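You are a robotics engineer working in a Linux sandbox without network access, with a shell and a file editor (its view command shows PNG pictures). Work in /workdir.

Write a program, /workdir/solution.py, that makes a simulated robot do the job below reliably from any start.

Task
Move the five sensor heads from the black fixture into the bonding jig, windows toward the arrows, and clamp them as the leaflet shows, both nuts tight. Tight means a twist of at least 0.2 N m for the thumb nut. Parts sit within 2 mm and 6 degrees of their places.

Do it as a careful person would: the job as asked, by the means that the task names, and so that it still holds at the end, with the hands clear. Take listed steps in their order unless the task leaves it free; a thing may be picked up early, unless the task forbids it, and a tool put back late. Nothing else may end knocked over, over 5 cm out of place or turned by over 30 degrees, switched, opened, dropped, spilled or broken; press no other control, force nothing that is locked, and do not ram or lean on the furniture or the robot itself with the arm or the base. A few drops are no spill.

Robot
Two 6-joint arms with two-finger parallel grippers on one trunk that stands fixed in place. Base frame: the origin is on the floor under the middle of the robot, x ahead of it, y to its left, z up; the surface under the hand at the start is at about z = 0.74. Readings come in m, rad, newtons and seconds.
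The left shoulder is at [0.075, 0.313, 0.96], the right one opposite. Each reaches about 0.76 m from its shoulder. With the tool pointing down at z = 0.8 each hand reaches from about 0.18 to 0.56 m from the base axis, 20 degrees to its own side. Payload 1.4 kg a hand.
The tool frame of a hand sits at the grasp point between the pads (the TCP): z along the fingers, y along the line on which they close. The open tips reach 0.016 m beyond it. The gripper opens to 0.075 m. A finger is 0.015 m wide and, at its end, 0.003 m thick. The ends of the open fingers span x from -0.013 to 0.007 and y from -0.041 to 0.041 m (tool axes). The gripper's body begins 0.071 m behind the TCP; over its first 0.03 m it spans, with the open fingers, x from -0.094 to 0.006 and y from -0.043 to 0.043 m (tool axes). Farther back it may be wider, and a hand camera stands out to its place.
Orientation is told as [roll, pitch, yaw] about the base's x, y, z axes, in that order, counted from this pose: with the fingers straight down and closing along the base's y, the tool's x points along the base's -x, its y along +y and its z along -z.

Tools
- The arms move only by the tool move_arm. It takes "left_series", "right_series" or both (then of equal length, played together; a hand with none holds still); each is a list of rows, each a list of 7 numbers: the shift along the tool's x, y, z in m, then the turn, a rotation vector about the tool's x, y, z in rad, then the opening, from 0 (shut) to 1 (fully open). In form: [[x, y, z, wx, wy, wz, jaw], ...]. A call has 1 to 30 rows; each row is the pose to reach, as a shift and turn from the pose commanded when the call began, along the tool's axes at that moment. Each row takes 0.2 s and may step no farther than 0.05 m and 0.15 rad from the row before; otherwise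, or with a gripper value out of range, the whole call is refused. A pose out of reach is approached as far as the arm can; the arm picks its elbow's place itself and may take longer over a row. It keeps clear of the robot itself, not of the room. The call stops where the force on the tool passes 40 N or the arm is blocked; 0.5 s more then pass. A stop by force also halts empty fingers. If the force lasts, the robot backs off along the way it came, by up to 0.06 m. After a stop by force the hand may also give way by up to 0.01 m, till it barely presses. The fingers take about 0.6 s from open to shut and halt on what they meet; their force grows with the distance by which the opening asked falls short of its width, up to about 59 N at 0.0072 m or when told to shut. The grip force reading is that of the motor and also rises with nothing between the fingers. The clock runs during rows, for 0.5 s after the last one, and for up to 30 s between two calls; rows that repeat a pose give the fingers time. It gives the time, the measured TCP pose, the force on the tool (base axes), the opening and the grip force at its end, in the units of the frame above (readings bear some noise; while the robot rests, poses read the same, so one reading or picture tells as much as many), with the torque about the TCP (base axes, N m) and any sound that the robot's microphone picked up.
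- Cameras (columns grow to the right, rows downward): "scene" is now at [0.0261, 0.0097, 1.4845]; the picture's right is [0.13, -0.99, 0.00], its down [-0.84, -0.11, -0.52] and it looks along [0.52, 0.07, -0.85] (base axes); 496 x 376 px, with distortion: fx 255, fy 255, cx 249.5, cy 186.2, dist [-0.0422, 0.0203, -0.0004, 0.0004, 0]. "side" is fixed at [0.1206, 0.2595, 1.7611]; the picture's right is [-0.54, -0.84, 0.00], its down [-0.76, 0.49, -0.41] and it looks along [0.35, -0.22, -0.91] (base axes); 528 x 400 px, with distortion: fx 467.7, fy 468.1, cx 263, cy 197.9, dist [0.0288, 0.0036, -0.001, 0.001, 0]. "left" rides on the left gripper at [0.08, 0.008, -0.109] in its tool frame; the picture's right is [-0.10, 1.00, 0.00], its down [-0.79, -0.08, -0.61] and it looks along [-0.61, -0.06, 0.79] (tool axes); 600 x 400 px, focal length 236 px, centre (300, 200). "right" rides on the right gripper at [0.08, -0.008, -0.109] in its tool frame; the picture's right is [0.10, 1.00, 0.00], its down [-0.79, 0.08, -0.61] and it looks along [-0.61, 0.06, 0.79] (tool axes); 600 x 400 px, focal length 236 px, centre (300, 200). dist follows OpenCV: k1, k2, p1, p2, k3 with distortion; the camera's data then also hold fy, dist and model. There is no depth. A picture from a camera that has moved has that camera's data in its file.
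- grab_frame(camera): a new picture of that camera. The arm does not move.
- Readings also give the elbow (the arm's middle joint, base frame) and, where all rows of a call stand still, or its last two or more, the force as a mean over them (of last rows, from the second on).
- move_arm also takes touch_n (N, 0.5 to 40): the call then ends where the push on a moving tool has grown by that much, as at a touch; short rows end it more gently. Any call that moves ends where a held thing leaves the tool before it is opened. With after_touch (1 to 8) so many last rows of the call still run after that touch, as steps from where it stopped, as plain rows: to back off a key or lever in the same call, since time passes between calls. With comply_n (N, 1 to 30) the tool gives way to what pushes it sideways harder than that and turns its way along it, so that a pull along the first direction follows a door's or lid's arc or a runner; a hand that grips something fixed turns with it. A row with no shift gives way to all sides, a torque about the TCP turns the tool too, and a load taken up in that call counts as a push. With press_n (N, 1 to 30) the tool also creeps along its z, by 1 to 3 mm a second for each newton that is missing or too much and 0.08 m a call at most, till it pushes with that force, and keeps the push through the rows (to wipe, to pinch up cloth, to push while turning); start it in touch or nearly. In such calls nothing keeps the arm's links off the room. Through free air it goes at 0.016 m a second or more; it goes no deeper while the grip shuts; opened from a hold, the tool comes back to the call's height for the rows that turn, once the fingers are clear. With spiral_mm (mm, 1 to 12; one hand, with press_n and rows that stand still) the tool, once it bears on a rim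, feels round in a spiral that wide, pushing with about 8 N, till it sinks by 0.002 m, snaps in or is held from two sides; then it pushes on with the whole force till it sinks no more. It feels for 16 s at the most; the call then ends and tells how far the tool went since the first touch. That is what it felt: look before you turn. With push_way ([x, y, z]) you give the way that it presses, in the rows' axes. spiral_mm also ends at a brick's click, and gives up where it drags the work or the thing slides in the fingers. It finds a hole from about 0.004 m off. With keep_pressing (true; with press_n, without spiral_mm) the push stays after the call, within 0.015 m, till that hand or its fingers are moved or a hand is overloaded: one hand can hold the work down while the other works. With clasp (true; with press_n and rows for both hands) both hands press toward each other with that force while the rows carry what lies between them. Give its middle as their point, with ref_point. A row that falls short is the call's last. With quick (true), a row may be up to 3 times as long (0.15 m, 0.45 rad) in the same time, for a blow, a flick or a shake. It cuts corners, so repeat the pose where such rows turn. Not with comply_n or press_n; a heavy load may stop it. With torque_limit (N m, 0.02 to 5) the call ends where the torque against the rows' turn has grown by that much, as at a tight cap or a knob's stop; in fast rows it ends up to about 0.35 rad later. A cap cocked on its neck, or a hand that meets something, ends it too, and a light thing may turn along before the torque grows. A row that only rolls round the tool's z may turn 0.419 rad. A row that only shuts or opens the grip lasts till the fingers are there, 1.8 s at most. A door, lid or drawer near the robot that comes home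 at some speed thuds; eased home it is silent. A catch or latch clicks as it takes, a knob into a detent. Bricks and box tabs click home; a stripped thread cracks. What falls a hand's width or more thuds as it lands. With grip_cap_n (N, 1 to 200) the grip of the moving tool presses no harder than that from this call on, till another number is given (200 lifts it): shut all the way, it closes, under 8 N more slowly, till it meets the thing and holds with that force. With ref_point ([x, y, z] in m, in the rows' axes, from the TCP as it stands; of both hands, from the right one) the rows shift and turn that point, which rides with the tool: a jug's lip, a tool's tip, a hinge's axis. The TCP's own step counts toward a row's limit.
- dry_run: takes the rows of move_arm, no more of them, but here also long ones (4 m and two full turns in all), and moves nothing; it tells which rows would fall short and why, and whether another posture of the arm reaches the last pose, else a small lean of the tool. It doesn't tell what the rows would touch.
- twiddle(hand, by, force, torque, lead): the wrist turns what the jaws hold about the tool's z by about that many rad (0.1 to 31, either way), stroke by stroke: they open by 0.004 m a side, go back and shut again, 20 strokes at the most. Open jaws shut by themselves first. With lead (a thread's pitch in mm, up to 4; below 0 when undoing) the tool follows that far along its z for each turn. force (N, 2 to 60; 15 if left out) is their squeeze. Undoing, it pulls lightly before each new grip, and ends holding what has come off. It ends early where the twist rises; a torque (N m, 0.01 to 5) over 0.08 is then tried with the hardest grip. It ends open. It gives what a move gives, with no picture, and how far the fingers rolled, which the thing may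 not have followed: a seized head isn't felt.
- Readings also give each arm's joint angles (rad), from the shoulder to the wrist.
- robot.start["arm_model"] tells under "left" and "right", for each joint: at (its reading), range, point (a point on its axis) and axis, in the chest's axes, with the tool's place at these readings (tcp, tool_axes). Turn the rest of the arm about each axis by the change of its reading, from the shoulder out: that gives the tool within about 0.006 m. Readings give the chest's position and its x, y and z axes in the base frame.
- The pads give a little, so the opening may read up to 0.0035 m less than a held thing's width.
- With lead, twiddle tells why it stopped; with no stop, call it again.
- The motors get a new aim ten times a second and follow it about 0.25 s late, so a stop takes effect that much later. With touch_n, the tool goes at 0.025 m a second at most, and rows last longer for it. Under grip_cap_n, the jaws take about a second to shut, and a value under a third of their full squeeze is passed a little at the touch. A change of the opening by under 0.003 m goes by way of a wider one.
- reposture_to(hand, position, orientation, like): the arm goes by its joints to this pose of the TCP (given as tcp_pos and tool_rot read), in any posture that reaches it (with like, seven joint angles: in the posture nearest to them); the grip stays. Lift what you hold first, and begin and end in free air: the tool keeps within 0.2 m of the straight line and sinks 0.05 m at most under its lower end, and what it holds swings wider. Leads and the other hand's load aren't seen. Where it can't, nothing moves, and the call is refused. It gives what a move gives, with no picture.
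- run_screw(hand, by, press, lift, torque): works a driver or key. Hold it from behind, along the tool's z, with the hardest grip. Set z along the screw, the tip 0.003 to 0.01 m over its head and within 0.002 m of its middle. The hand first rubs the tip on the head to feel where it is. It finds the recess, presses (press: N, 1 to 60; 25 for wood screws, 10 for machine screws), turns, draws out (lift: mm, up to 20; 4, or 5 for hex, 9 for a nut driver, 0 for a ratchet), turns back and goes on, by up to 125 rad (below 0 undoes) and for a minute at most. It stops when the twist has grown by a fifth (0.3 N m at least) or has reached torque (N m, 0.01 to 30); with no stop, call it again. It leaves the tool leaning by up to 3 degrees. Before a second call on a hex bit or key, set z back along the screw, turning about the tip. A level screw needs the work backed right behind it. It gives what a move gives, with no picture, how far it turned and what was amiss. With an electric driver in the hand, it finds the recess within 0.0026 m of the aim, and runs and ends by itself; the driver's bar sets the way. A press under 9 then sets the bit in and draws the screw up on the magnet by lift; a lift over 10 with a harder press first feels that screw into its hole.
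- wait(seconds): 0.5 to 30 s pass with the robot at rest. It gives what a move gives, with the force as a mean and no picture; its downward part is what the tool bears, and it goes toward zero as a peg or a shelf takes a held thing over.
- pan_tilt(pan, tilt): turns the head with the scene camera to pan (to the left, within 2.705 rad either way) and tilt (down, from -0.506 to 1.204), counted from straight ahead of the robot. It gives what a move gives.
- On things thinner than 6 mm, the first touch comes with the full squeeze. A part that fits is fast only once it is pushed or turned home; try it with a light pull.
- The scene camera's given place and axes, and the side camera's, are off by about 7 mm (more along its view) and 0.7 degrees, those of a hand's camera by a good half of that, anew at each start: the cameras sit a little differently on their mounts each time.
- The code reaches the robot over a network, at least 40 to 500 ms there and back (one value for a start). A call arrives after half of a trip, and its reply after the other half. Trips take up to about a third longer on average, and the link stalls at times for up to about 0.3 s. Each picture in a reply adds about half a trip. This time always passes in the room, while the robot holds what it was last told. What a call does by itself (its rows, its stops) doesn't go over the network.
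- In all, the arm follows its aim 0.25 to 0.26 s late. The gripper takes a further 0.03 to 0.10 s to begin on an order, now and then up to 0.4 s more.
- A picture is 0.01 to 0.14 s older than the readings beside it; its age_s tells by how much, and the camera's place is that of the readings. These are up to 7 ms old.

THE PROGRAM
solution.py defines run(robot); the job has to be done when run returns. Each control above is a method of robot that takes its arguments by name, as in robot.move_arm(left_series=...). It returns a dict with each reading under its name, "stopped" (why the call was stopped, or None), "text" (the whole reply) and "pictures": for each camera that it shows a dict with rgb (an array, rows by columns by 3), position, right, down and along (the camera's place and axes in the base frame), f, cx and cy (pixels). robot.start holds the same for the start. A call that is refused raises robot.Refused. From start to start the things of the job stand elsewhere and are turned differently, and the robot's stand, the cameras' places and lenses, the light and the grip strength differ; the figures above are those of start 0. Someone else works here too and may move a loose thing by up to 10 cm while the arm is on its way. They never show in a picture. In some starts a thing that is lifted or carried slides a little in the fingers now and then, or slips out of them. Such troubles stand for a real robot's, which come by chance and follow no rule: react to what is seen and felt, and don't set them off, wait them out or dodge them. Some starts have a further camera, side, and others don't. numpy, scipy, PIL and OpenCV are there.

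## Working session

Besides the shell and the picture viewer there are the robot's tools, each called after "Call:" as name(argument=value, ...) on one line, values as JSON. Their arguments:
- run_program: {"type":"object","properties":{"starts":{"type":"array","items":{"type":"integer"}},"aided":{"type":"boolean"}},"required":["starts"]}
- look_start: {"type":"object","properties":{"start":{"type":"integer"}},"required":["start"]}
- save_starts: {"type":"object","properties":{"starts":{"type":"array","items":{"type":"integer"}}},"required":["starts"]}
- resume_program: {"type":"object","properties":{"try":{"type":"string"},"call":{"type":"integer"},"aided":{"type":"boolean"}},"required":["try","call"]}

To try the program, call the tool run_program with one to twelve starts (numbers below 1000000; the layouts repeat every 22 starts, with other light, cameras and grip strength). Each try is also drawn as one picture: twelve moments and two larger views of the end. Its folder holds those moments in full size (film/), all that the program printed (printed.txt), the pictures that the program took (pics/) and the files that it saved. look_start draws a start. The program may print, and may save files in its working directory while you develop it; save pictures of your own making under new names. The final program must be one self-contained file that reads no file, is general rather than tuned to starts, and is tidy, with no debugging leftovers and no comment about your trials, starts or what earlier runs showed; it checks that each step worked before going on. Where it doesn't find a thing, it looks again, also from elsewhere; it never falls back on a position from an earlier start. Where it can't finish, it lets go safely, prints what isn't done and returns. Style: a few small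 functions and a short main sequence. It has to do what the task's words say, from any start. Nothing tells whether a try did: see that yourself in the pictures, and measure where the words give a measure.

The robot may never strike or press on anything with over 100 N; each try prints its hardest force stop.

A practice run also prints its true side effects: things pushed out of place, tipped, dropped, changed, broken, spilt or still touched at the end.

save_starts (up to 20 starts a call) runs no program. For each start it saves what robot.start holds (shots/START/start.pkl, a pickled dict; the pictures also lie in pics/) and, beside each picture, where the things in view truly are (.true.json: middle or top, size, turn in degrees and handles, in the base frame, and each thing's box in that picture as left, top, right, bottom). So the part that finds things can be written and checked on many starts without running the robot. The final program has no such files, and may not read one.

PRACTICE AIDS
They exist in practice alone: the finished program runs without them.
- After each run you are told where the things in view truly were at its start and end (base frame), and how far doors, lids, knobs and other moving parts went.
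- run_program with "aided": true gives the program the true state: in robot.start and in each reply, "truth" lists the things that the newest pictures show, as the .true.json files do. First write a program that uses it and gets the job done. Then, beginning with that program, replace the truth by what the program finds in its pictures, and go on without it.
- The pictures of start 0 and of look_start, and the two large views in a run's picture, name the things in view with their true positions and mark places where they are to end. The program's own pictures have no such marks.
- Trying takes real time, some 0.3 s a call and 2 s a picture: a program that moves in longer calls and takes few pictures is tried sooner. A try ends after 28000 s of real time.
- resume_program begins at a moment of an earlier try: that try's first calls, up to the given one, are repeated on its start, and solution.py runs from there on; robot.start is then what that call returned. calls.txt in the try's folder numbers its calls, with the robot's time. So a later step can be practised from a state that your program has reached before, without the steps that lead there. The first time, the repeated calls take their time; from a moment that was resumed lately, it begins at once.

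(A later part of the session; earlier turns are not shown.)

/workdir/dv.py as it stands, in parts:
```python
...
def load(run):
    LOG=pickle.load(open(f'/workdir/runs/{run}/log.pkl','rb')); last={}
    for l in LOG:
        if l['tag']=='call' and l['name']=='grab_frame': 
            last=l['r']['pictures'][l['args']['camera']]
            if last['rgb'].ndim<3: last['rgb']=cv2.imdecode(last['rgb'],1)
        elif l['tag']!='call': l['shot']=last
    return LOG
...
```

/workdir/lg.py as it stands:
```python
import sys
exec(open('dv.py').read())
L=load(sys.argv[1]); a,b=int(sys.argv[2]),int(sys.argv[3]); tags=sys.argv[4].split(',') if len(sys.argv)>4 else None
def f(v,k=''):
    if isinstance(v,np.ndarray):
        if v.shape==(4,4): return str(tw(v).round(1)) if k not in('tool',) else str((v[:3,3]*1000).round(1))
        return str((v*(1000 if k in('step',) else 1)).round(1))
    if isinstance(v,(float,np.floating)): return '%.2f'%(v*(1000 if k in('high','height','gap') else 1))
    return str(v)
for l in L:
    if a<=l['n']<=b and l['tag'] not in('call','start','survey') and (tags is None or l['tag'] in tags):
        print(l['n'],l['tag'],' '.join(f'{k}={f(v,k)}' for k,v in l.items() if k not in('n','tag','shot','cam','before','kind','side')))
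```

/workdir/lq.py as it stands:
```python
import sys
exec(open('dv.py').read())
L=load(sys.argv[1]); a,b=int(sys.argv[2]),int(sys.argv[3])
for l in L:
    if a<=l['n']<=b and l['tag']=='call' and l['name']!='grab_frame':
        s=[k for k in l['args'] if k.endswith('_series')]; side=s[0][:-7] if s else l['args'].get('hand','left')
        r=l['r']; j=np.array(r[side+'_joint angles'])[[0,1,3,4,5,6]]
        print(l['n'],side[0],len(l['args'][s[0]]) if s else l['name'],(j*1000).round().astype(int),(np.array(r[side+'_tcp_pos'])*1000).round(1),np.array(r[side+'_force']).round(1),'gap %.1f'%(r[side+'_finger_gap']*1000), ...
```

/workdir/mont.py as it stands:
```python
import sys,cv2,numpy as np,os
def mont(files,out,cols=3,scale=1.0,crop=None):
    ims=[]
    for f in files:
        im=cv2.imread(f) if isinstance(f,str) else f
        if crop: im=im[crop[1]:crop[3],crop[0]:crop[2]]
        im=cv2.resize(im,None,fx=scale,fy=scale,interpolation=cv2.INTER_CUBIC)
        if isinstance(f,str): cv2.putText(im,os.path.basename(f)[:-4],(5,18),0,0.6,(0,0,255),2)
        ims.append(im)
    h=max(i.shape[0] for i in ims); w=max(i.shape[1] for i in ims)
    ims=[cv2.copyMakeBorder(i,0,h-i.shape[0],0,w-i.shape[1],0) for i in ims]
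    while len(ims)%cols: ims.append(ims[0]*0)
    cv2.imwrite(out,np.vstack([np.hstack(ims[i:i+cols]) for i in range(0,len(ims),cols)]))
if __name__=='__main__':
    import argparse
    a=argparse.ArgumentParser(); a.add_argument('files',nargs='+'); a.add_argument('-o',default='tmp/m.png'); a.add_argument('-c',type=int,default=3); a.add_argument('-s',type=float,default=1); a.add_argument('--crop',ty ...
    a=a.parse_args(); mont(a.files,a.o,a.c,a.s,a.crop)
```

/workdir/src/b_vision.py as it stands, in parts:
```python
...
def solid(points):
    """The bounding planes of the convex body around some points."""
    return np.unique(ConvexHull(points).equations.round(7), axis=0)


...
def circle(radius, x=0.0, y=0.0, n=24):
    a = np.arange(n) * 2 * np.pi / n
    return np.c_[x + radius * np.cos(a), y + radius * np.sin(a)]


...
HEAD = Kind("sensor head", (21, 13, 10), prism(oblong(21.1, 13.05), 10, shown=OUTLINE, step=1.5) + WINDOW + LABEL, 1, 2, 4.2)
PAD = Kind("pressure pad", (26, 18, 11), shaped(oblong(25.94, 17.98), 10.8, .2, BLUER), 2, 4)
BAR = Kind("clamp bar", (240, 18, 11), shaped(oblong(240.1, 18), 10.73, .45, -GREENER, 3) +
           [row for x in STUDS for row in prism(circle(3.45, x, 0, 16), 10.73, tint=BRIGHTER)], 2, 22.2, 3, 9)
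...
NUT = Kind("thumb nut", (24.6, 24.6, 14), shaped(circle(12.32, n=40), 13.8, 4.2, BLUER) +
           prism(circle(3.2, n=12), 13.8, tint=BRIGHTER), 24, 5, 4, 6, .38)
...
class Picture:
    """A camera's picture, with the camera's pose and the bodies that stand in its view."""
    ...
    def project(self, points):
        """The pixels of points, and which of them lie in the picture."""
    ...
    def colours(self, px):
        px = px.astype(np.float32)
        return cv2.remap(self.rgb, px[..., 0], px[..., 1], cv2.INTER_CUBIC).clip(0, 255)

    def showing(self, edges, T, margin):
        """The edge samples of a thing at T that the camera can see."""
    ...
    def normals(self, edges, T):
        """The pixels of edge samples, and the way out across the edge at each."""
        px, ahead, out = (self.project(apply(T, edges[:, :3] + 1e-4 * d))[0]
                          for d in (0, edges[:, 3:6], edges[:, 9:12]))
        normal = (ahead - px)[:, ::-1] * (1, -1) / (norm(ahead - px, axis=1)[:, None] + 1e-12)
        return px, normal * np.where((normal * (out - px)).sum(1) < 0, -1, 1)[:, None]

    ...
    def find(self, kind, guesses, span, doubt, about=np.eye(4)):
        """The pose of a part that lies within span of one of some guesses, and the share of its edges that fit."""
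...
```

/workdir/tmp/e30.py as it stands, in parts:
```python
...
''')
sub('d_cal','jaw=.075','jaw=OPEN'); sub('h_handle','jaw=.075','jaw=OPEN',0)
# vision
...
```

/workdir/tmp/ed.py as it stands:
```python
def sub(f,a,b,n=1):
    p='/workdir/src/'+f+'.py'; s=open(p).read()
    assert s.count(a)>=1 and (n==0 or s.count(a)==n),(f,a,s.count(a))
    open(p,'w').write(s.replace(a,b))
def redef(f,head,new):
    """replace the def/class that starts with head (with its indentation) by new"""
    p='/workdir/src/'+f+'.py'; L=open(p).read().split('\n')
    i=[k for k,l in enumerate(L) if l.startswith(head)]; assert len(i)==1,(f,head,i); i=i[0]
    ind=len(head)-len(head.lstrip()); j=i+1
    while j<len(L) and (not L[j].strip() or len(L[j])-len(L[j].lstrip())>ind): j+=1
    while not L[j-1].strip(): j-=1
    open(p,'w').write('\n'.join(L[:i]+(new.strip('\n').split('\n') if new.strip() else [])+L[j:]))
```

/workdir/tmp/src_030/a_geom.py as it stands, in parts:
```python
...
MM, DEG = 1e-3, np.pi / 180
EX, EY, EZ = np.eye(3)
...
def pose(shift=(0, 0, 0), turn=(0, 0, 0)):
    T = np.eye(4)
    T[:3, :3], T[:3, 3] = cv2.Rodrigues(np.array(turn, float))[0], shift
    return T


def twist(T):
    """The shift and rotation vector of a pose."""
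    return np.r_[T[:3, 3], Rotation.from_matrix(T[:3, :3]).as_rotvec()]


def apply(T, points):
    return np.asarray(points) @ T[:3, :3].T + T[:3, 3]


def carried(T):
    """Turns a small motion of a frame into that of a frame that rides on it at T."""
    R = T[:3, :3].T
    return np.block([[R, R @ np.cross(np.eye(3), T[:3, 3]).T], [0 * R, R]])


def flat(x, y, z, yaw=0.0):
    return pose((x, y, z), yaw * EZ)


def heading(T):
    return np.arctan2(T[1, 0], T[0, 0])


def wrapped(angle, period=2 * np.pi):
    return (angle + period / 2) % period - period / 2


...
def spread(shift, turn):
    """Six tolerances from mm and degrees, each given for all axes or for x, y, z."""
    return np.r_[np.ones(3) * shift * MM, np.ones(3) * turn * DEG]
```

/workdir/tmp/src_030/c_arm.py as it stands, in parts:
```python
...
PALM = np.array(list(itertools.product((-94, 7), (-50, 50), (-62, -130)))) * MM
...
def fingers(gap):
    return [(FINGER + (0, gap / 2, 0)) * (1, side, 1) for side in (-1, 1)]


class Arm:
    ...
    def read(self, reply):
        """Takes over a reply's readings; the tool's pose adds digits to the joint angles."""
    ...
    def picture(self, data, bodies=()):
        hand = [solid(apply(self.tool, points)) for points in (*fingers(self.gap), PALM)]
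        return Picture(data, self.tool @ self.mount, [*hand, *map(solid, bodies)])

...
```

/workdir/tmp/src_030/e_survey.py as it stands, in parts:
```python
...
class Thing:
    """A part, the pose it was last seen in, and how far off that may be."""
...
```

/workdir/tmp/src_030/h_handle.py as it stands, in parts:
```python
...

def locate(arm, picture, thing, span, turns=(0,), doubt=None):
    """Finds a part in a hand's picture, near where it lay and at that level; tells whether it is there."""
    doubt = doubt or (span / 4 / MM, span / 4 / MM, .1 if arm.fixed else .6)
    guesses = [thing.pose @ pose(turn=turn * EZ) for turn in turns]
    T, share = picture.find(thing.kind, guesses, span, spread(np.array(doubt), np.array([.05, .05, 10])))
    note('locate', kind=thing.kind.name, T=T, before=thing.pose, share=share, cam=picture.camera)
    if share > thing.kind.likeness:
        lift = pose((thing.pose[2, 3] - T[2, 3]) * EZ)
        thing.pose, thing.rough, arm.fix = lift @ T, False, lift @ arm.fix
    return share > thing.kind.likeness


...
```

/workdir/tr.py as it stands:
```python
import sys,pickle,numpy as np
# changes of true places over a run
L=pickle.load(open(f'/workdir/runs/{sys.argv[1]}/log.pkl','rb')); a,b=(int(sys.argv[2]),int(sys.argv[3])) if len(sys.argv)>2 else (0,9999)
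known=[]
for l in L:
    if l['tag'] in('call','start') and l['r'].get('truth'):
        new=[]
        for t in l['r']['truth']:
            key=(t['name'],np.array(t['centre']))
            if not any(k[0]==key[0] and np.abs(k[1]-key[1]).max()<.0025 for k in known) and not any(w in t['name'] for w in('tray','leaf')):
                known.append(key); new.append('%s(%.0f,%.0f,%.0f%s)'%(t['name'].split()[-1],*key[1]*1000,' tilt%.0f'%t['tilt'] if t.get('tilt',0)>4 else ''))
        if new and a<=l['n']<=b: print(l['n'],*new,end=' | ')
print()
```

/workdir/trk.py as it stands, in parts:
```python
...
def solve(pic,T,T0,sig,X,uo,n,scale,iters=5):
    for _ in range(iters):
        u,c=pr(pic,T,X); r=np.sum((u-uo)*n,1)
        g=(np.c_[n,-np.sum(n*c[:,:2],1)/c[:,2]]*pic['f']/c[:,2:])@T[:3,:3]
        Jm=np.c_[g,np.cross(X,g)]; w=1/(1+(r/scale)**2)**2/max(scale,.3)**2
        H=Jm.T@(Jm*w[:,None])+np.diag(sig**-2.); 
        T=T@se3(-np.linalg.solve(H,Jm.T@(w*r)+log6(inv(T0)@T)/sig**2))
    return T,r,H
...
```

View /workdir/tmp/a.png

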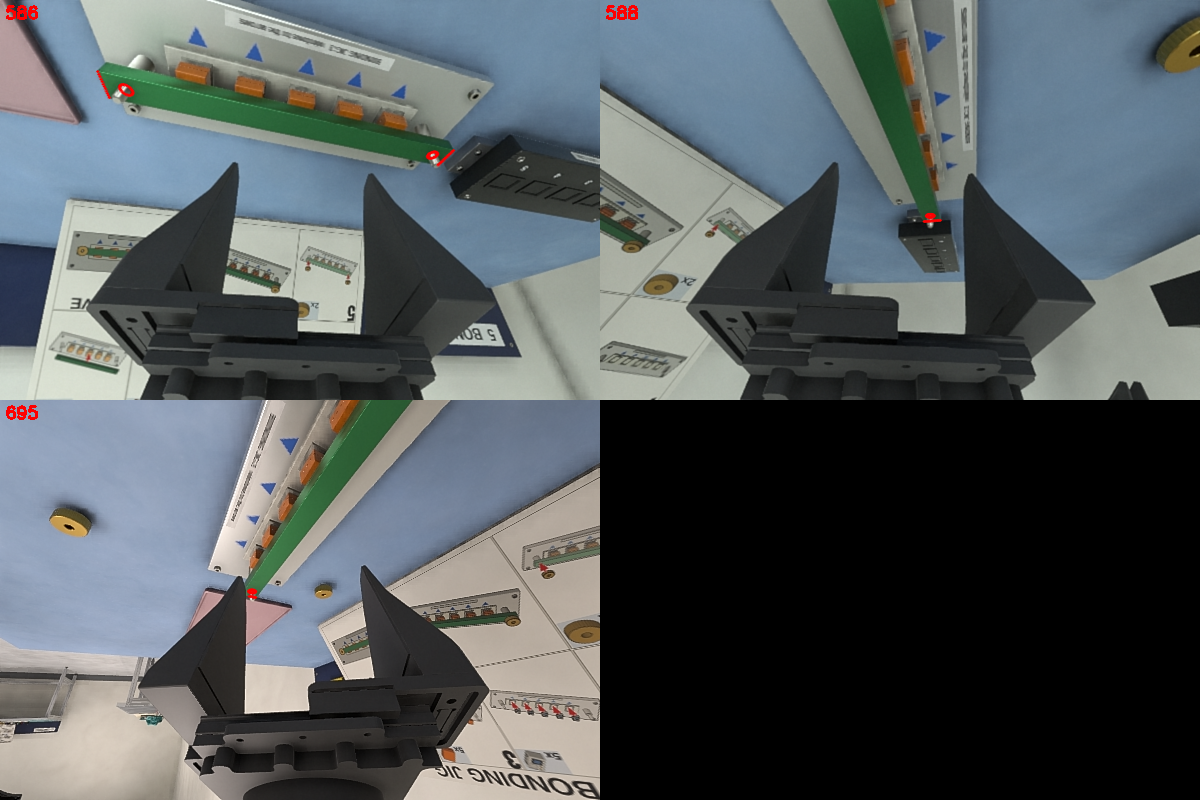

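```bash
cd /workdir; cat > tmp/e2.py <<'E'
exec(open('/workdir/tmp/ed.py').read())
f='b_vision'
redef(f,'    def find_edges(','''
    def find_edges(self, edges, T, reach):
        """For each sample: its normal in the picture, the nearest fitting edge along it, and if there is one."""
        px, normal = self.normals(edges, T)
        along, s = normal[:, ::-1] * (1, -1), np.arange(-reach - 1, reach + 1.1, .5)
        grid = px[:, None] + s[:, None] * normal[:, None]
        profile = np.mean([self.colours(grid + k * along[:, None]) for k in (-1, 0, 1)], 0)
        rise = norm(profile[:, 2:] - profile[:, :-2], axis=2)
        shade = np.log(profile + 12)
        tinted = ((shade[:, 2:] - shade[:, :-2]) * edges[:, None, 12:15]).sum(2) > .025
        tinted |= ~edges[:, 12:15].any(1)[:, None]
        a, b, c = rise[:, :-2], rise[:, 1:-1], rise[:, 2:]
        score = np.sqrt(b) * ((b >= a) & (b > c) & (b > 6) & tinted[:, 1:-1]) * np.exp(-(s[2:-2] / reach) ** 2)
        offset = s[2:-2] + .25 * (a - c) / np.minimum(a - 2 * b + c, -1e-6)
        found = px + offset[np.arange(len(px)), score.argmax(1)][:, None] * normal
        bold = edges[:, 12:15].any(1) & (edges[:, 16] > 0)
        return normal, found, (score.max(1) > 0) & (bold | (reach < 4.5))

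    def misses(self, edges, T, normal, found, good):
        """For each sample: by how many pixels it misses its edge, if it has one, and how that changes with T."""
        miss = ((self.project(apply(T, edges[:, :3]))[0] - found) * normal).sum(1)
        M = inv(self.camera) @ T
        c = apply(M, edges[:, :3])
        g = np.c_[normal, -(normal * c[:, :2]).sum(1) / c[:, 2]] @ M[:3, :3] * self.focal[0] / c[:, 2:]
        return np.c_[miss, good, g, np.cross(edges[:, :3], g)]
''')
redef(f,'    def fit(','''
    def fit(self, edges, guess, doubt, reaches=(6, 3, 2, 1.5), about=np.eye(4), start=None, others=()):
        """The pose at which a thing's edges match this picture and some others, and which samples do. The guess
        is good to within doubt, which is told for a frame that rides on the thing at about."""
        T, trust = guess if start is None else start, carried(about).T @ np.diag(doubt ** -2) @ carried(about)
        for reach in reaches:
            views = [(picture, picture.showing(edges, T, MM)) for picture in (self, *others)]
            if min(len(seen) for _, seen in views) < 10:
                return guess, np.zeros(1, bool)
            views = [(picture, seen, picture.find_edges(seen, T, reach)) for picture, seen in views]
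            for _ in range(4):
                rows = np.vstack([picture.misses(seen, T, *found) for picture, seen, found in views])
                miss, good, J, scale = rows[:, 0], rows[:, 1] > 0, rows[:, 2:], reach / 3
                w = good / (scale * (1 + (miss / scale) ** 2)) ** 2
                step = np.linalg.solve(J.T @ (J * w[:, None]) + trust, J.T @ (w * miss) + trust @ twist(inv(guess) @ T))
                T = T @ pose(-step[:3], -step[3:])
        return T, good & (np.abs(miss) < .7)
''')
E
python3 tmp/e2.py; cat > tmp/ex0.py <<'E'
exec(open('dv.py').read())
cases=[]
for run in sorted(glob.glob('runs/030_start*')+glob.glob('runs/029_start*')):
    run=run[5:]; L=load(run); jig=None
    for l in L:
        if l['tag']=='call' and l['r'].get('truth'):
            hs=[t['centre'] for t in l['r']['truth'] if t['name']=='sensor head' and abs(t['centre'][2]-.761)<.0011]
            if len(hs)==5 and jig is None: jig=np.median(hs,0)*(1,1,0)+(0,0,.752)
    if jig is None: continue
    locs=[]
    for l in L:
        if l['tag']=='call' and l['r'].get('truth'): truth=l['r']['truth']
        if l['tag']=='look': lk=l
        if l['tag']=='locate':
            if locs and locs[-1]['n']==l['n']: first=locs.pop(); l['before']=first['before']
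            locs.append(dict(l,tool=lk['tool'],gap=lk['gap'],fixed=lk['fixed']))
        if l['tag'] in('seated','tight') or l['tag']=='trouble' and 'on the jig' in l['why']:
            a,b=locs[-2:]
            if a['kind']!=b['kind'] or b['n']-a['n']>4: continue
            ts=[t for t in truth if t['name']==b['kind']]
            if not ts: continue
            t=min(ts,key=lambda t:norm(np.array(t['centre'])-jig-b['T'][:3,3]))
            cases.append(dict(run=run,n=l['n'],kind=b['kind'],views=(a,b),true=np.array(t['centre'])-jig,tilt=t.get('tilt'),miss=l.get('miss')))
pickle.dump(cases,open('tmp/excases.pkl','wb')); print(len(cases))
E
python3 tmp/ex0.py; cat > tmp/ex1.py <<'E'
exec(open('dv.py').read())
import collections
K={k.name:k for k in(HEAD,PAD,NUT,BAR)}; res=collections.defaultdict(list)
for c in pickle.load(open('tmp/excases.pkl','rb')):
    kind=K[c['kind']]; mark=kind.size*EZ*.9; A=[];b=[];P=[]
    for v in c['views']:
        P.append(Picture(v['shot'],v['cam'],[solid(apply(v['tool'],q)) for q in(*fingers(v['gap']),PALM)]))
        ray=apply(v['T'],mark)-v['cam'][:3,3]; A.append(np.cross(ray/norm(ray),np.eye(3))); b.append(A[-1]@v['cam'][:3,3])
    T0=flat(*np.linalg.lstsq(np.vstack(A),np.concatenate(b))[0]-mark,heading(v['T']))
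    T,m=P[0].fit(kind.edges,T0,spread(2,5),(3,2,1.5,1.5),pose(mark),others=P[1:])
    e=lambda T:(apply(T,kind.size*EZ/2)-c['true'])*1000
    tilt=np.degrees(np.arccos(T[2,2]))
    res[c['kind']].append(np.r_[e(T0),e(T),tilt,m.mean(),c['tilt']])
    if c['tilt']>1 or tilt>4 or abs(e(T)[2])>1.3: print(c['run'],c['n'],c['kind'],res[c['kind']][-1].round(1),[v['fixed'] for v in c['views']])
for k,v in res.items():
    v=np.array(v); v=v[v[:,-1]<2]; print(k,len(v)); print(np.percentile(v,[0,2,16,50,84,98,100],axis=0).round(2))
E
python3 tmp/ex1.py
```

```text
479
029_start15 230 sensor head [ 0.6 -0.1 -0.9  0.1 -1.2 -0.6 10.3  0.8 10. ] [np.True_, np.True_]
029_start5 571 clamp bar [ 1.  -0.7 -1.3  1.1 -0.1 -1.5  0.4  0.8  0. ] [np.True_, np.True_]
029_start5 670 thumb nut [ 1.   0.1 -1.5  1.2  0.1 -1.7  1.5  0.8  0. ] [np.True_, np.True_]
030_start23 350 sensor head [-0.3  0.3 -0.2 -0.1 -0.4 -0.6  8.6  0.8 10. ] [np.True_, np.True_]
030_start26 531 pressure pad [ 0.   0.7 -1.7 -0.4  0.3 -0.8 11.   0.9 12. ] [np.True_, np.True_]
030_start26 552 pressure pad [-0.3  1.  -0.9 -0.3  0.9 -0.8  2.1  0.5 12. ] [np.True_, np.True_]
030_start26 567 sensor head [  6.5   6.4 -25.7   6.6   6.7 -24.9   5.9   0.4   0. ] [np.True_, np.True_]
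030_start37 559 pressure pad [ 1.1 -1.2  1.7  1.2 -0.7  2.7  7.7  0.4  0. ] [np.False_, np.True_]
030_start37 651 clamp bar [ 0.7 -1.1 -0.4 -0.4  0.   1.3  0.6  0.7  0. ] [np.True_, np.False_]
030_start40 347 pressure pad [ 0.4 -0.  -1.5 -0.1 -0.3 -0.8 12.5  0.9 13. ] [np.True_, np.True_]
sensor head 140
[[ -0.26  -1.26 -25.69  -0.35  -1.24 -24.85   0.26   0.37   0.  ]
 [ -0.18  -0.86  -0.95  -0.22  -0.8   -0.96   0.34   0.74   0.  ]
 [ -0.02  -0.18  -0.81  -0.09  -0.13  -0.79   0.76   0.79   0.  ]
 [  0.1    0.04  -0.63   0.     0.1   -0.64   1.13   0.83   0.  ]
 [  0.24   0.31  -0.38   0.13   0.38  -0.48   1.64   0.87   0.  ]
 [  0.46   0.4   -0.26   0.34   0.5   -0.39   2.22   0.9    0.  ]
 [  6.48   6.36  -0.12   6.59   6.66  -0.34   5.89   0.92   0.  ]]
pressure pad 263
[[-0.65 -1.47 -0.31 -0.66 -1.5  -0.43  0.08  0.39  0.  ]
 [-0.48 -0.78 -0.11 -0.48 -0.78 -0.2   0.23  0.85  0.  ]
 [-0.33 -0.51  0.07 -0.32 -0.46 -0.    0.51  0.89  0.  ]
 [-0.14 -0.08  0.2  -0.12 -0.04  0.13  0.74  0.93  0.  ]
 [ 0.14  0.17  0.31  0.14  0.19  0.24  1.35  0.97  0.  ]
 [ 0.36  0.39  0.41  0.36  0.44  0.35  2.05  0.98  0.  ]
 [ 1.06  0.47  2.18  1.19  0.53  2.71  7.73  0.99  0.  ]]
clamp bar 14
[[-0.3  -1.39 -3.03 -0.41 -0.94 -1.52  0.07  0.7   0.  ]
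 [-0.29 -1.37 -2.58 -0.38 -0.89 -1.38  0.07  0.72  0.  ]
 [-0.09 -1.12 -1.09 -0.3  -0.67 -0.84  0.11  0.8   0.  ]
 [ 0.25 -0.63 -0.56  0.24 -0.24 -0.6   0.36  0.88  0.  ]
 [ 0.73 -0.19 -0.31  0.4  -0.    0.09  0.64  0.88  0.  ]
 [ 1.21  0.38 -0.2   0.92  0.54  1.02  0.94  0.9   0.74]
 [ 1.3   0.38 -0.18  1.09  0.72  1.31  0.99  0.91  1.  ]]
thumb nut 57
[[-0.26 -0.2  -1.51 -0.33 -0.16 -1.71  0.47  0.71  0.  ]
 [-0.24 -0.15 -1.21 -0.23 -0.15 -1.25  0.56  0.71  0.  ]
 [-0.04 -0.07 -0.89 -0.1  -0.1  -0.97  0.81  0.73  0.  ]
 [ 0.15  0.   -0.56  0.08  0.01 -0.46  1.1   0.76  0.  ]
 [ 0.36  0.08 -0.3   0.51  0.11 -0.18  1.52  0.8   0.  ]
 [ 0.67  0.13 -0.01  0.99  0.16  0.13  2.6   0.82  0.  ]
 [ 1.04  0.14  0.05  1.24  0.19  0.19  3.48  0.84  0.  ]]
```

```bash
cd /workdir; cat > tmp/e3.py <<'E'
exec(open('/workdir/tmp/ed.py').read())
sub('a_geom','''def wrapped(''','''def tilt(T):
    return np.arctan2(np.hypot(T[0, 2], T[1, 2]), T[2, 2])


def wrapped(''')
redef('h_handle','def locate(','''
def level_under(T):
    """The height of what a part rests on; one that leans stands on an edge."""
    return T[2, 3] - 7 * MM * np.sin(tilt(T))


def locate(arm, picture, thing, span, turns=(0,), doubt=None):
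    """Finds a part in a hand's picture, near where it lay and at that level; tells whether it is there.
    Where it fits poorly, the part may have come to lean, or to lie flat again."""
    kind, level = thing.kind, level_under(thing.pose)
    doubt = np.array(doubt or (span / 4 / MM, span / 4 / MM, .1 if arm.fixed else .6))
    loose = 2 if tilt(thing.pose) > LEANING else .05
    guesses = [thing.pose @ pose(turn=turn * EZ) for turn in turns]
    T, share = picture.find(kind, guesses, span, spread(doubt, np.array([loose, loose, 10])))
    if share < kind.likeness + .22 and kind is not BAR:
        middle = pose(kind.size * EZ / 2)
        guesses = [flat(*T[:2, 3], 0, heading(T)) @ middle @ pose(turn=(x, y, 0)) @ inv(middle)
                   for x, y in [(0, 0), *circle(13 * DEG, n=7)]]
        guesses = [pose((level - level_under(X)) * EZ) @ X for X in guesses]
        other, better = picture.find(kind, guesses, .005, spread(doubt + (1, 1, 0), np.array([5, 5, 10])))
        note('leaning', kind=kind.name, flat=share, better=better, tilt=tilt(other) / DEG)
        if better > max(share, kind.likeness) + .15:
            T, share = other, better
    note('locate', kind=kind.name, T=T, before=thing.pose, share=share, cam=picture.camera)
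    if share > kind.likeness:
        lift = pose((level - level_under(T)) * EZ)
        thing.pose, thing.rough, arm.fix = settled(lift @ T), False, lift @ arm.fix
    return share > kind.likeness
''')
sub('h_handle','''def level_under(''','''LEANING = 5 * DEG


def settled(T):
    """A part's pose, set upright unless it clearly leans."""
    return T if tilt(T) > LEANING else flat(*T[:3, 3], heading(T))


def level_under(''')
E
python3 tmp/e3.py; cat > tmp/lo0.py <<'E'
exec(open('dv.py').read())
cases=[]
for run in sorted(glob.glob('runs/030_start*')+glob.glob('runs/029_start*')):
    run=run[5:]; L=load(run); jig=None
    for l in L:
        if l['tag']=='call' and l['r'].get('truth'):
            hs=[t['centre'] for t in l['r']['truth'] if t['name']=='sensor head' and abs(t['centre'][2]-.761)<.0011]
            if len(hs)==5 and jig is None: jig=np.median(hs,0)*(1,1,0)+(0,0,.752)
    if jig is None: continue
    for l in L:
        if l['tag']=='call' and l['r'].get('truth'): truth=l['r']['truth']
        if l['tag']=='look': lk=l
        if l['tag']=='locate' and l['kind']!='clamp bar' and l['share']<(.6 if l['kind']=='thumb nut' else .77):
            ts=[t for t in truth if t['name']==l['kind']]
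            t=min(ts,key=lambda t:norm(np.array(t['centre'])-jig-l['T'][:3,3]),default=None)
            cases.append(dict(l,run=run,tool=lk['tool'],gap=lk['gap'],fixed=lk['fixed'],true=t and np.array(t['centre'])-jig,tilt=t and t.get('tilt')))
pickle.dump(cases,open('tmp/locases.pkl','wb')); print(len(cases))
E
python3 tmp/lo0.py; cat > tmp/lo1.py <<'E'
exec(open('dv.py').read())
import types,collections
K={k.name:k for k in(HEAD,PAD,NUT,BAR)}; N={}
def note(tag,**k): N[tag]=k
cnt=collections.Counter()
for c in pickle.load(open('tmp/locases.pkl','rb')):
    N.clear(); kind=K[c['kind']]
    p=Picture(c['shot'],c['cam'],[solid(apply(c['tool'],q)) for q in(*fingers(c['gap']),PALM)])
    th=Thing(kind,flat(*c['T'][:2,3],c['before'][2,3],heading(c['T']))); arm=types.SimpleNamespace(fixed=c['fixed'],fix=np.eye(4))
    ok=locate(arm,p,th,.004); cnt[c['kind']]+=1
    d=norm(c['true'][:2]-th.pose[:2,3])*1000 if c['true'] is not None else -1
    if tilt(th.pose)>.01 or (c['tilt'] or 0)>4 and d<15:
        l=N.get('leaning',{}); print(c['run'],c['n'],c['kind'],ok,'true',c['tilt'],'got %.0f'%(tilt(th.pose)/DEG),'flat %.2f better %.2f tilt %.0f'%(l.get('flat',0),l.get('better',0),l.get('tilt',0)),'d %.0f gap %.0f'%(d,c['gap']*1000))
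print(cnt)
E
time python3 tmp/lo1.py
```

```text
187
029_start12 184 sensor head True true 0 got 8 flat 0.68 better 0.84 tilt 8 d 4 gap 75
029_start12 1003 thumb nut True true 0 got 7 flat 0.49 better 0.68 tilt 7 d 1 gap 39
029_start15 228 sensor head True true 10 got 0 flat 0.68 better 0.81 tilt 6 d 1 gap 75
029_start15 230 sensor head True true 10 got 10 flat 0.63 better 0.90 tilt 10 d 2 gap 75
030_start23 350 sensor head True true 10 got 12 flat 0.65 better 0.85 tilt 12 d 2 gap 75
030_start23 356 sensor head True true 10 got 0 flat 0.76 better 0.87 tilt 5 d 0 gap 75
030_start23 358 sensor head True true 10 got 12 flat 0.68 better 0.85 tilt 12 d 3 gap 75
030_start23 360 sensor head True true 10 got 0 flat 0.72 better 0.87 tilt 13 d 0 gap 24
030_start23 363 sensor head True true 10 got 0 flat 0.74 better 0.85 tilt 13 d 0 gap 24
030_start23 365 sensor head True true 10 got 0 flat 0.75 better 0.83 tilt 8 d 1 gap 24
030_start26 529 pressure pad True true 12 got 0 flat 0.68 better 0.82 tilt 5 d 1 gap 75
030_start26 531 pressure pad True true 12 got 11 flat 0.57 better 0.96 tilt 11 d 1 gap 75
030_start26 550 pressure pad True true 12 got 0 flat 0.74 better 0.84 tilt 16 d 1 gap 75
030_start26 552 pressure pad True true 12 got 12 flat 0.48 better 0.90 tilt 12 d 1 gap 75
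030_start26 552 pressure pad True true 12 got 12 flat 0.61 better 0.89 tilt 12 d 1 gap 75
030_start26 558 pressure pad True true 12 got 0 flat 0.72 better 0.80 tilt 3 d 1 gap 75
030_start26 560 pressure pad True true 12 got 12 flat 0.53 better 0.96 tilt 12 d 1 gap 75
030_start26 562 pressure pad True true 12 got 12 flat 0.52 better 0.94 tilt 12 d 1 gap 28
030_start31 152 sensor head True true 0 got 7 flat 0.66 better 0.85 tilt 7 d 2 gap 75
030_start31 663 thumb nut True true 18 got 18 flat 0.57 better 0.89 tilt 18 d 1 gap 75
030_start31 666 thumb nut True true 18 got 18 flat 0.35 better 0.84 tilt 18 d 2 gap 41
030_start31 670 thumb nut True true 18 got 16 flat 0.57 better 0.93 tilt 16 d 1 gap 75
030_start31 673 thumb nut True true 18 got 17 flat 0.32 better 0.77 tilt 17 d 3 gap 41
030_start31 678 thumb nut True true 18 got 15 flat 0.59 better 0.93 tilt 15 d 1 gap 75
030_start31 681 thumb nut True true 18 got 17 flat 0.39 better 0.79 tilt 17 d 2 gap 41
030_start31 686 thumb nut True true 18 got 17 flat 0.59 better 0.93 tilt 17 d 1 gap 75
030_start31 689 thumb nut True true 18 got 17 flat 0.31 better 0.82 tilt 17 d 2 gap 41
030_start31 697 thumb nut True true 18 got 17 flat 0.39 better 0.74 tilt 17 d 2 gap 41
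030_start31 700 thumb nut True true 18 got 17 flat 0.26 better 0.78 tilt 17 d 4 gap 41
030_start31 704 thumb nut True true 18 got 17 flat 0.59 better 0.90 tilt 17 d 1 gap 75
030_start31 707 thumb nut True true 18 got 17 flat 0.38 better 0.81 tilt 17 d 2 gap 41
030_start31 712 thumb nut True true 18 got 17 flat 0.52 better 0.92 tilt 17 d 1 gap 75
030_start31 715 thumb nut True true 18 got 17 flat 0.35 better 0.85 tilt 17 d 2 gap 41
030_start31 719 thumb nut True true 18 got 15 flat 0.54 better 0.89 tilt 15 d 1 gap 75
030_start31 722 thumb nut True true 18 got 17 flat 0.30 better 0.85 tilt 17 d 2 gap 41
030_start31 726 thumb nut True true 18 got 17 flat 0.51 better 0.89 tilt 17 d 1 gap 75
030_start31 729 thumb nut True true 18 got 19 flat 0.32 better 0.88 tilt 19 d 2 gap 41
030_start40 345 pressure pad True true 13 got 12 flat 0.57 better 0.93 tilt 12 d 2 gap 75
030_start40 347 pressure pad True true 13 got 12 flat 0.46 better 0.89 tilt 12 d 1 gap 75
030_start40 347 pressure pad True true 13 got 12 flat 0.46 better 0.89 tilt 12 d 1 gap 75
030_start40 377 pressure pad True true 13 got 12 flat 0.62 better 0.92 tilt 12 d 1 gap 75
030_start40 379 pressure pad True true 13 got 12 flat 0.44 better 0.87 tilt 12 d 0 gap 75
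030_start40 379 pressure pad True true 13 got 12 flat 0.41 better 0.86 tilt 12 d 0 gap 75
030_start43 408 sensor head True true 0 got 6 flat 0.74 better 0.90 tilt 6 d 2 gap 75
030_start43 1234 thumb nut True true 0 got 5 flat 0.56 better 0.72 tilt 5 d 2 gap 40
030_start43 1304 thumb nut True true 0 got 6 flat 0.55 better 0.73 tilt 6 d 5 gap 36
Counter({'thumb nut': 70, 'sensor head': 69, 'pressure pad': 48})
real	2m25.100s
user	2m13.968s
sys	0m11.283s
```

```bash
cd /workdir; cat > tmp/dp.py <<'E'
import pickle,glob,sys,numpy as np,collections
by=collections.defaultdict(list)
for run in sorted(glob.glob(f'runs/{sys.argv[1]}_start*')):
    L=pickle.load(open(run+'/log.pkl','rb')); k=0; row=[]
    for l in L:
        if l['tag']=='plan': what=l['what']; at=l['at']; k=0
        if l['tag']=='depth':
            key=what+(' fix' if at[2,3]>.015 and what=='sensor head' else '')
            by[key,min(k,1)].append(l['high']*1000); k+=1; last=l['high']*1000
            if 'head' in what: row.append('%.1f'%last)
        if l['tag']=='shut' and 'head' in what: row.append('ok|' if l['gap']<.0141 else 'BAD|')
        if l['tag']=='tight': what='turn'
    print(run[5:],*row)
for k,v in by.items(): print(k,len(v),np.percentile(v,[0,5,16,50,84,95,100]).round(1))
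E
python3 tmp/dp.py 030; python3 lg.py 030_start43 200 215 plan,trouble,look,shut | cut -c1-200;  python3 lq.py 030_start43 203 211 | cut -c1-200
```

```text
030_start23 -1.4 ok| 0.3 ok| -0.2 ok| 1.0 ok| 0.7 ok| -0.8 ok| -4.3 -4.1 -4.1 1.8 ok| 0.7 ok|
030_start25 -2.4 BAD| -0.0 ok| 1.3 ok| 1.4 ok| 0.4 ok| -1.9 ok|
030_start26 1.3 ok| 1.7 ok| 0.4 ok| 0.7 ok| 1.3 BAD|
030_start30 0.2 ok| 0.7 ok| -2.1 ok| 0.3 ok| 1.2 ok| -3.5 0.2 ok| -3.9 -2.1 ok| -1.5 ok| -3.1 0.7 ok| -0.9 ok| 0.0 ok|
030_start31 -0.4 ok| -2.3 BAD| 0.7 ok| 1.0 ok| 0.0 ok| 0.9 ok|
030_start33 0.3 ok| 1.5 ok| -1.5 ok| 0.7 ok| -0.8 ok|
030_start34 0.8 ok| -0.4 ok| -2.0 BAD| 0.4 ok| -0.1 ok| -0.8 ok|
030_start36 1.5 ok| -2.4 BAD| 0.9 ok| 1.5 ok| -3.3 -0.5 ok| -0.7 ok|
030_start37 -2.8 -2.3 BAD| 2.1 1.6 ok| 0.6 ok| -0.9 ok| -1.0 ok| -1.0 ok|
030_start40 1.5 ok| 0.1 ok| -2.8 -1.1 ok| -0.2 ok| -0.4 ok|
030_start41 0.3 ok| 1.8 ok| -3.0 -0.2 ok| 0.8 ok| 0.0 ok| -2.4 ok|
030_start43 -0.4 ok| 1.6 ok| -0.2 ok| -2.2 BAD| 0.2 ok| 0.6 ok| -2.4 BAD| -3.0 -1.7 BAD| -0.2 ok|
('pressure pad', 0) 72 [-4.2 -2.3 -1.4 -0.2  1.3  1.8  3.4]
('clamp bar', 0) 22 [-2.8 -1.3 -1.  -0.3  1.1  1.4  2.3]
('sensor head fix', 0) 66 [-4.3 -3.3 -2.3 -0.1  1.2  1.5  2.1]
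('sensor head', 0) 13 [-3.1 -2.7 -1.6  0.2  0.8  1.4  1.8]
('sensor head fix', 1) 11 [-4.1 -4.1 -3.  -1.1  0.8  1.7  1.8]
('thumb nut', 0) 25 [-2.7 -1.7 -1.6  0.2  1.1  1.6  1.9]
('thumb nut', 1) 10 [-5.2 -4.1 -1.7 -0.1  1.   1.3  1.5]
('turn', 1) 17 [-4.7 -3.6 -3.  -0.3  0.5  1.4  2.1]
('sensor head', 1) 1 [0.7 0.7 0.7 0.7 0.7 0.7 0.7]
('pressure pad', 1) 2 [0.3 0.4 0.5 1.1 1.6 1.7 1.8]
('clamp bar', 1) 2 [1.8 1.8 1.9 2.2 2.5 2.6 2.7]
201 look tool=[ 26.1 327.7  57.8] gap=26.20 fixed=True share=0.66 count=116
203 look tool=[ 20.6 326.7  41.5] gap=26.20 fixed=True share=0.67 count=94
204 shut gap=19.40 force=49.40
204 trouble why=the fingers did not shut on the sensor head
209 trouble why=the right arm stopped: stopped in row 14 (right hand): the force on the tool passed its li
215 look tool=[-12.1 -45.8  49.2] gap=74.80 fixed=True share=0.86 count=202
204 l 8 [ -195   902  1251  1025  1265 -1724] [516.  381.6 793.3] [-6.  -1.   0.5] gap 19.4 
205 l 8 [ -194   902  1250  1023  1265 -1724] [516.5 381.2 793.7] [-0.5  0.  -0.4] gap 28.4 
206 l 19 [-611  365 1665  953 1491 -757] [351.1 524.7 907.6] [4.8 3.6 0.8] gap 28.4 
207 l 18 [-1056   190  1688  1203  1618    -9] [196.8 558.4 960.4] [ 0.6  1.4 -0.2] gap 28.4 
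208 r 16 [ -66  712 1204 1047 1620  295] [ 503.7 -324.6  889.3] [-8.   1.5 -2.3] gap 75.0 
209 r 15 [ 578 1157  679 1091 1684  525] [501.   -9.1 815.3] [-2.5 -0.3  1.4] gap 74.9 stopped in row 14 (right hand): the force on the tool passed its limit
210 r 16 [-386  560 1353 1108 1597  180] [ 428.8 -446.3  913.8] [ 7.  -2.4  0.8] gap 75.0 
211 r 15 [-1093   232  1632  1241  1593   -45] [ 191.6 -566.6  962. ] [ 1.3 -1.2  0.1] gap 75.0 
```

```bash
cd /workdir; cat > tmp/dp2.py <<'E'
import pickle,glob,sys,numpy as np,collections
rows=[]
for run in sorted(glob.glob(f'runs/{sys.argv[1]}_start*')):
    L=pickle.load(open(run+'/log.pkl','rb')); zs=[]; side='left'
    for l in L:
        if l['tag']=='plan': what=l['what']
        if l['tag']=='look': side=l['side']
        if l['tag']=='call' and 'time' in l['r'] and l['name']=='move_arm': r=l['r']; zs.append(r[side+'_tcp_pos'][2]*1000)
        if l['tag']=='line': h=l['height']*1000; z0=r[side+'_tcp_pos'][2]*1000; zs=[]; reach=np.hypot(r[side+'_tcp_pos'][0]-.06,abs(r[side+'_tcp_pos'][1]-(.3 if side=='left' else -.3)))
        if l['tag']=='depth':
            path=[h-(z0-z) for z in zs]; rows.append((path[0],path[-1],l['high']*1000,len(path)))
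            if l['high']<-.0017: print(run[5:],l['n'],side[0],what[:7],'reach %.2f h %.1f'%(reach,h),np.round(path,1),'seen %.1f'%(l['high']*1000))
rows=np.array(rows); print(np.percentile(np.c_[rows,rows[:,2]-rows[:,1]],[0,2,16,50,84,98,100],axis=0).round(1))
E
python3 tmp/dp2.py 030
```

```text
030_start23 54 r pressur reach 0.69 h 19.1 [-3.6] seen -2.5
030_start23 302 l sensor  reach 0.52 h 14.8 [ 2.2  0.8 -4.1] seen -4.3
030_start23 310 l sensor  reach 0.52 h 14.3 [ 2.3 -4.4] seen -4.1
030_start23 322 l sensor  reach 0.52 h 13.3 [ 1.1  1.  -4.8] seen -4.1
030_start23 405 r pressur reach 0.49 h 16.9 [-2.8] seen -1.7
030_start23 751 r thumb n reach 0.63 h 17.1 [-3.3] seen -2.7
030_start23 812 r thumb n reach 0.54 h 17.7 [-3.9] seen -2.8
030_start23 1094 r thumb n reach 0.54 h 14.2 [-4.7] seen -2.4
030_start25 77 r sensor  reach 0.66 h 9.2 [-3.2] seen -2.4
030_start25 261 l sensor  reach 0.47 h 13.7 [-2.1] seen -1.9
030_start25 340 r pressur reach 0.44 h 18.3 [ 1.4  1.4 -1.9] seen -2.1
030_start30 149 l sensor  reach 0.52 h 14.9 [ 3.7 -1.9] seen -2.1
030_start30 252 l sensor  reach 0.51 h 11.9 [ 4.8 -3.5] seen -3.5
030_start30 303 l sensor  reach 0.52 h 12.3 [ 2.5 -3.7] seen -3.9
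030_start30 313 l sensor  reach 0.52 h 14.7 [-1.7] seen -2.1
030_start30 378 r pressur reach 0.45 h 12.5 [-2.8] seen -1.8
030_start30 542 r pressur reach 0.34 h 11.2 [-2.5] seen -1.9
030_start30 626 l pressur reach 0.56 h 14.7 [-4.5] seen -4.2
030_start30 939 l sensor  reach 0.54 h 14.9 [ 2.3 -3.4] seen -3.1
030_start31 99 l sensor  reach 0.47 h 15.0 [ 1.7 -4.9] seen -2.3
030_start31 332 r pressur reach 0.61 h 12.7 [-2.5] seen -1.9
030_start33 330 l pressur reach 0.45 h 15.8 [ 1.6 -3.6] seen -2.6
030_start34 163 l sensor  reach 0.47 h 16.9 [ 4.7 -1.6] seen -2.0
030_start34 490 l pressur reach 0.44 h 17.3 [ 2.3  2.2 -2.2] seen -3.0
030_start34 1096 l thumb n reach 0.47 h 13.5 [ 1.7 -2.1] seen -2.5
030_start34 1223 r thumb n reach 0.51 h 18.4 [ 1.6 -4.9] seen -4.7
030_start36 122 l sensor  reach 0.47 h 14.0 [ 1.9 -2.9] seen -2.4
030_start36 225 l sensor  reach 0.47 h 12.8 [ 1.6 -3.7] seen -3.3
030_start36 993 r thumb n reach 0.51 h 18.0 [ 1.3  1.1 -3.8] seen -3.0
030_start37 76 l sensor  reach 0.52 h 15.0 [-3.8] seen -2.8
030_start37 86 l sensor  reach 0.52 h 15.3 [-4.4] seen -2.3
030_start37 709 r thumb n reach 0.64 h 17.6 [-3.3] seen -1.7
030_start37 919 l thumb n reach 0.52 h 16.3 [-4.2] seen -3.0
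030_start40 56 r clamp b reach 0.65 h 13.5 [-2.7] seen -2.8
030_start40 153 l sensor  reach 0.47 h 14.8 [ 2.7 -2.4] seen -2.8
030_start41 125 l sensor  reach 0.47 h 13.7 [ 4.2  1.9 -1.4] seen -3.0
030_start41 249 l sensor  reach 0.47 h 14.4 [ 3.7  3.3 -1.7] seen -2.4
030_start43 203 l sensor  reach 0.47 h 14.2 [-2.6] seen -2.2
030_start43 349 l sensor  reach 0.48 h 12.7 [-2.9] seen -2.4
030_start43 392 l sensor  reach 0.48 h 13.7 [-3.5] seen -3.0
030_start43 403 l sensor  reach 0.48 h 12.6 [ 1.4 -2.3] seen -1.7
030_start43 1114 r thumb n reach 0.51 h 21.1 [ 3.3 -6.3] seen -5.2
030_start43 1372 r thumb n reach 0.51 h 19.3 [ 1.   0.7 -4.2] seen -3.4
[[-4.7 -6.3 -5.2  1.  -1.6]
 [-3.9 -4.5 -4.1  1.  -1. ]
 [-1.2 -2.5 -1.8  1.  -0.1]
 [ 0.7 -0.7 -0.1  1.   0.6]
 [ 2.5  0.5  1.2  2.   1.4]
 [ 4.5  1.1  2.   3.   2.4]
 [ 6.3  1.7  3.4  4.   2.8]]
```

```bash
cd /workdir; python3 tr.py 030_start30 0 620 | grep -v "head" | cut -c1-200 | head -50; python3 lg.py 030_start30 0 620 early,skip,plan,trouble | grep -v "sensor" | cut -c1-220
```

```text
38 early what=pressure pad at=[ 156.7 -122.2  -12.     0.     0.  -179.7] now=7.48 later=7.48
40 early what=thumb nut at=[ 162.3 -219.1  -12.     0.    -0.  -179.7] now=5.48 later=5.48
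45 early what=clamp bar at=[ 81.9 133.4 -12.   -0.   -0.   87.2] now=11.06 later=11.06
45 plan what=clamp bar at=[ 81.9 133.4 -12.   -0.   -0.   87.2] arm=left grip=y0 l30 r16 a-18 to=[-190.   40.  -12.    0.    0.  -70.] cost=11.06
62 trouble why=the left arm stopped: stopped in row 13 (left hand): the held thing left the tool; the com
69 early what=pressure pad at=[ 156.3 -121.7  -12.     0.     0.  -179.5] now=7.46 later=7.46
71 early what=thumb nut at=[ 162.3 -218.1  -12.     0.    -0.  -179.5] now=5.49 later=5.49
368 plan what=pressure pad at=[-100.3  -73.3  -12.     0.    -0.   -13. ] arm=right grip=y0 l25 r0 a0 to=[  0.  -72.    9.8   0.    0.    0. ] cost=0.33
415 plan what=pressure pad at=[-96.   44.2 -12.    0.   -0.  176.5] arm=right grip=y0 l25 r0 a0 to=[  0.  -36.    9.8   0.    0.    0. ] cost=0.55
461 plan what=pressure pad at=[-162.4 -150.4  -12.    -0.    -0.   177.5] arm=right grip=y0 l30 r0 a0 to=[0.  0.  9.8 0.  0.  0. ] cost=1.05
500 plan what=pressure pad at=[ 156.9 -119.   -12.     0.     0.  -179.4] arm=right grip=y0 l45 r8 a0 to=[-130.    0.  -12.    0.    0.    0.] cost=7.34
502 trouble why=the pressure pad is not where it was
534 skip why=no hand can take the pressure pad where it lies
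536 plan what=pressure pad at=[-176.5 -403.   -12.     0.    -0.  -173.6] arm=right grip=y0 l35 r0 a0 to=[ 0.  36.   9.8  0.   0.   0. ] cost=2.21
579 skip why=no hand can take the pressure pad where it lies
581 skip why=the pressure pad is not where it was
583 skip why=the pressure pad is not where it was
583 trouble why=the pressure pad is not where it was
612 trouble why=MISPLACED 8 [0.34 0.59 1.19] 0
620 plan what=pressure pad at=[ 0.2 36.5 10.   0.   0.   0.2] arm=left grip=y0 l30 r0 a0 to=[ 0.  36.   9.8  0.   0.   0. ] cost=0.85
```

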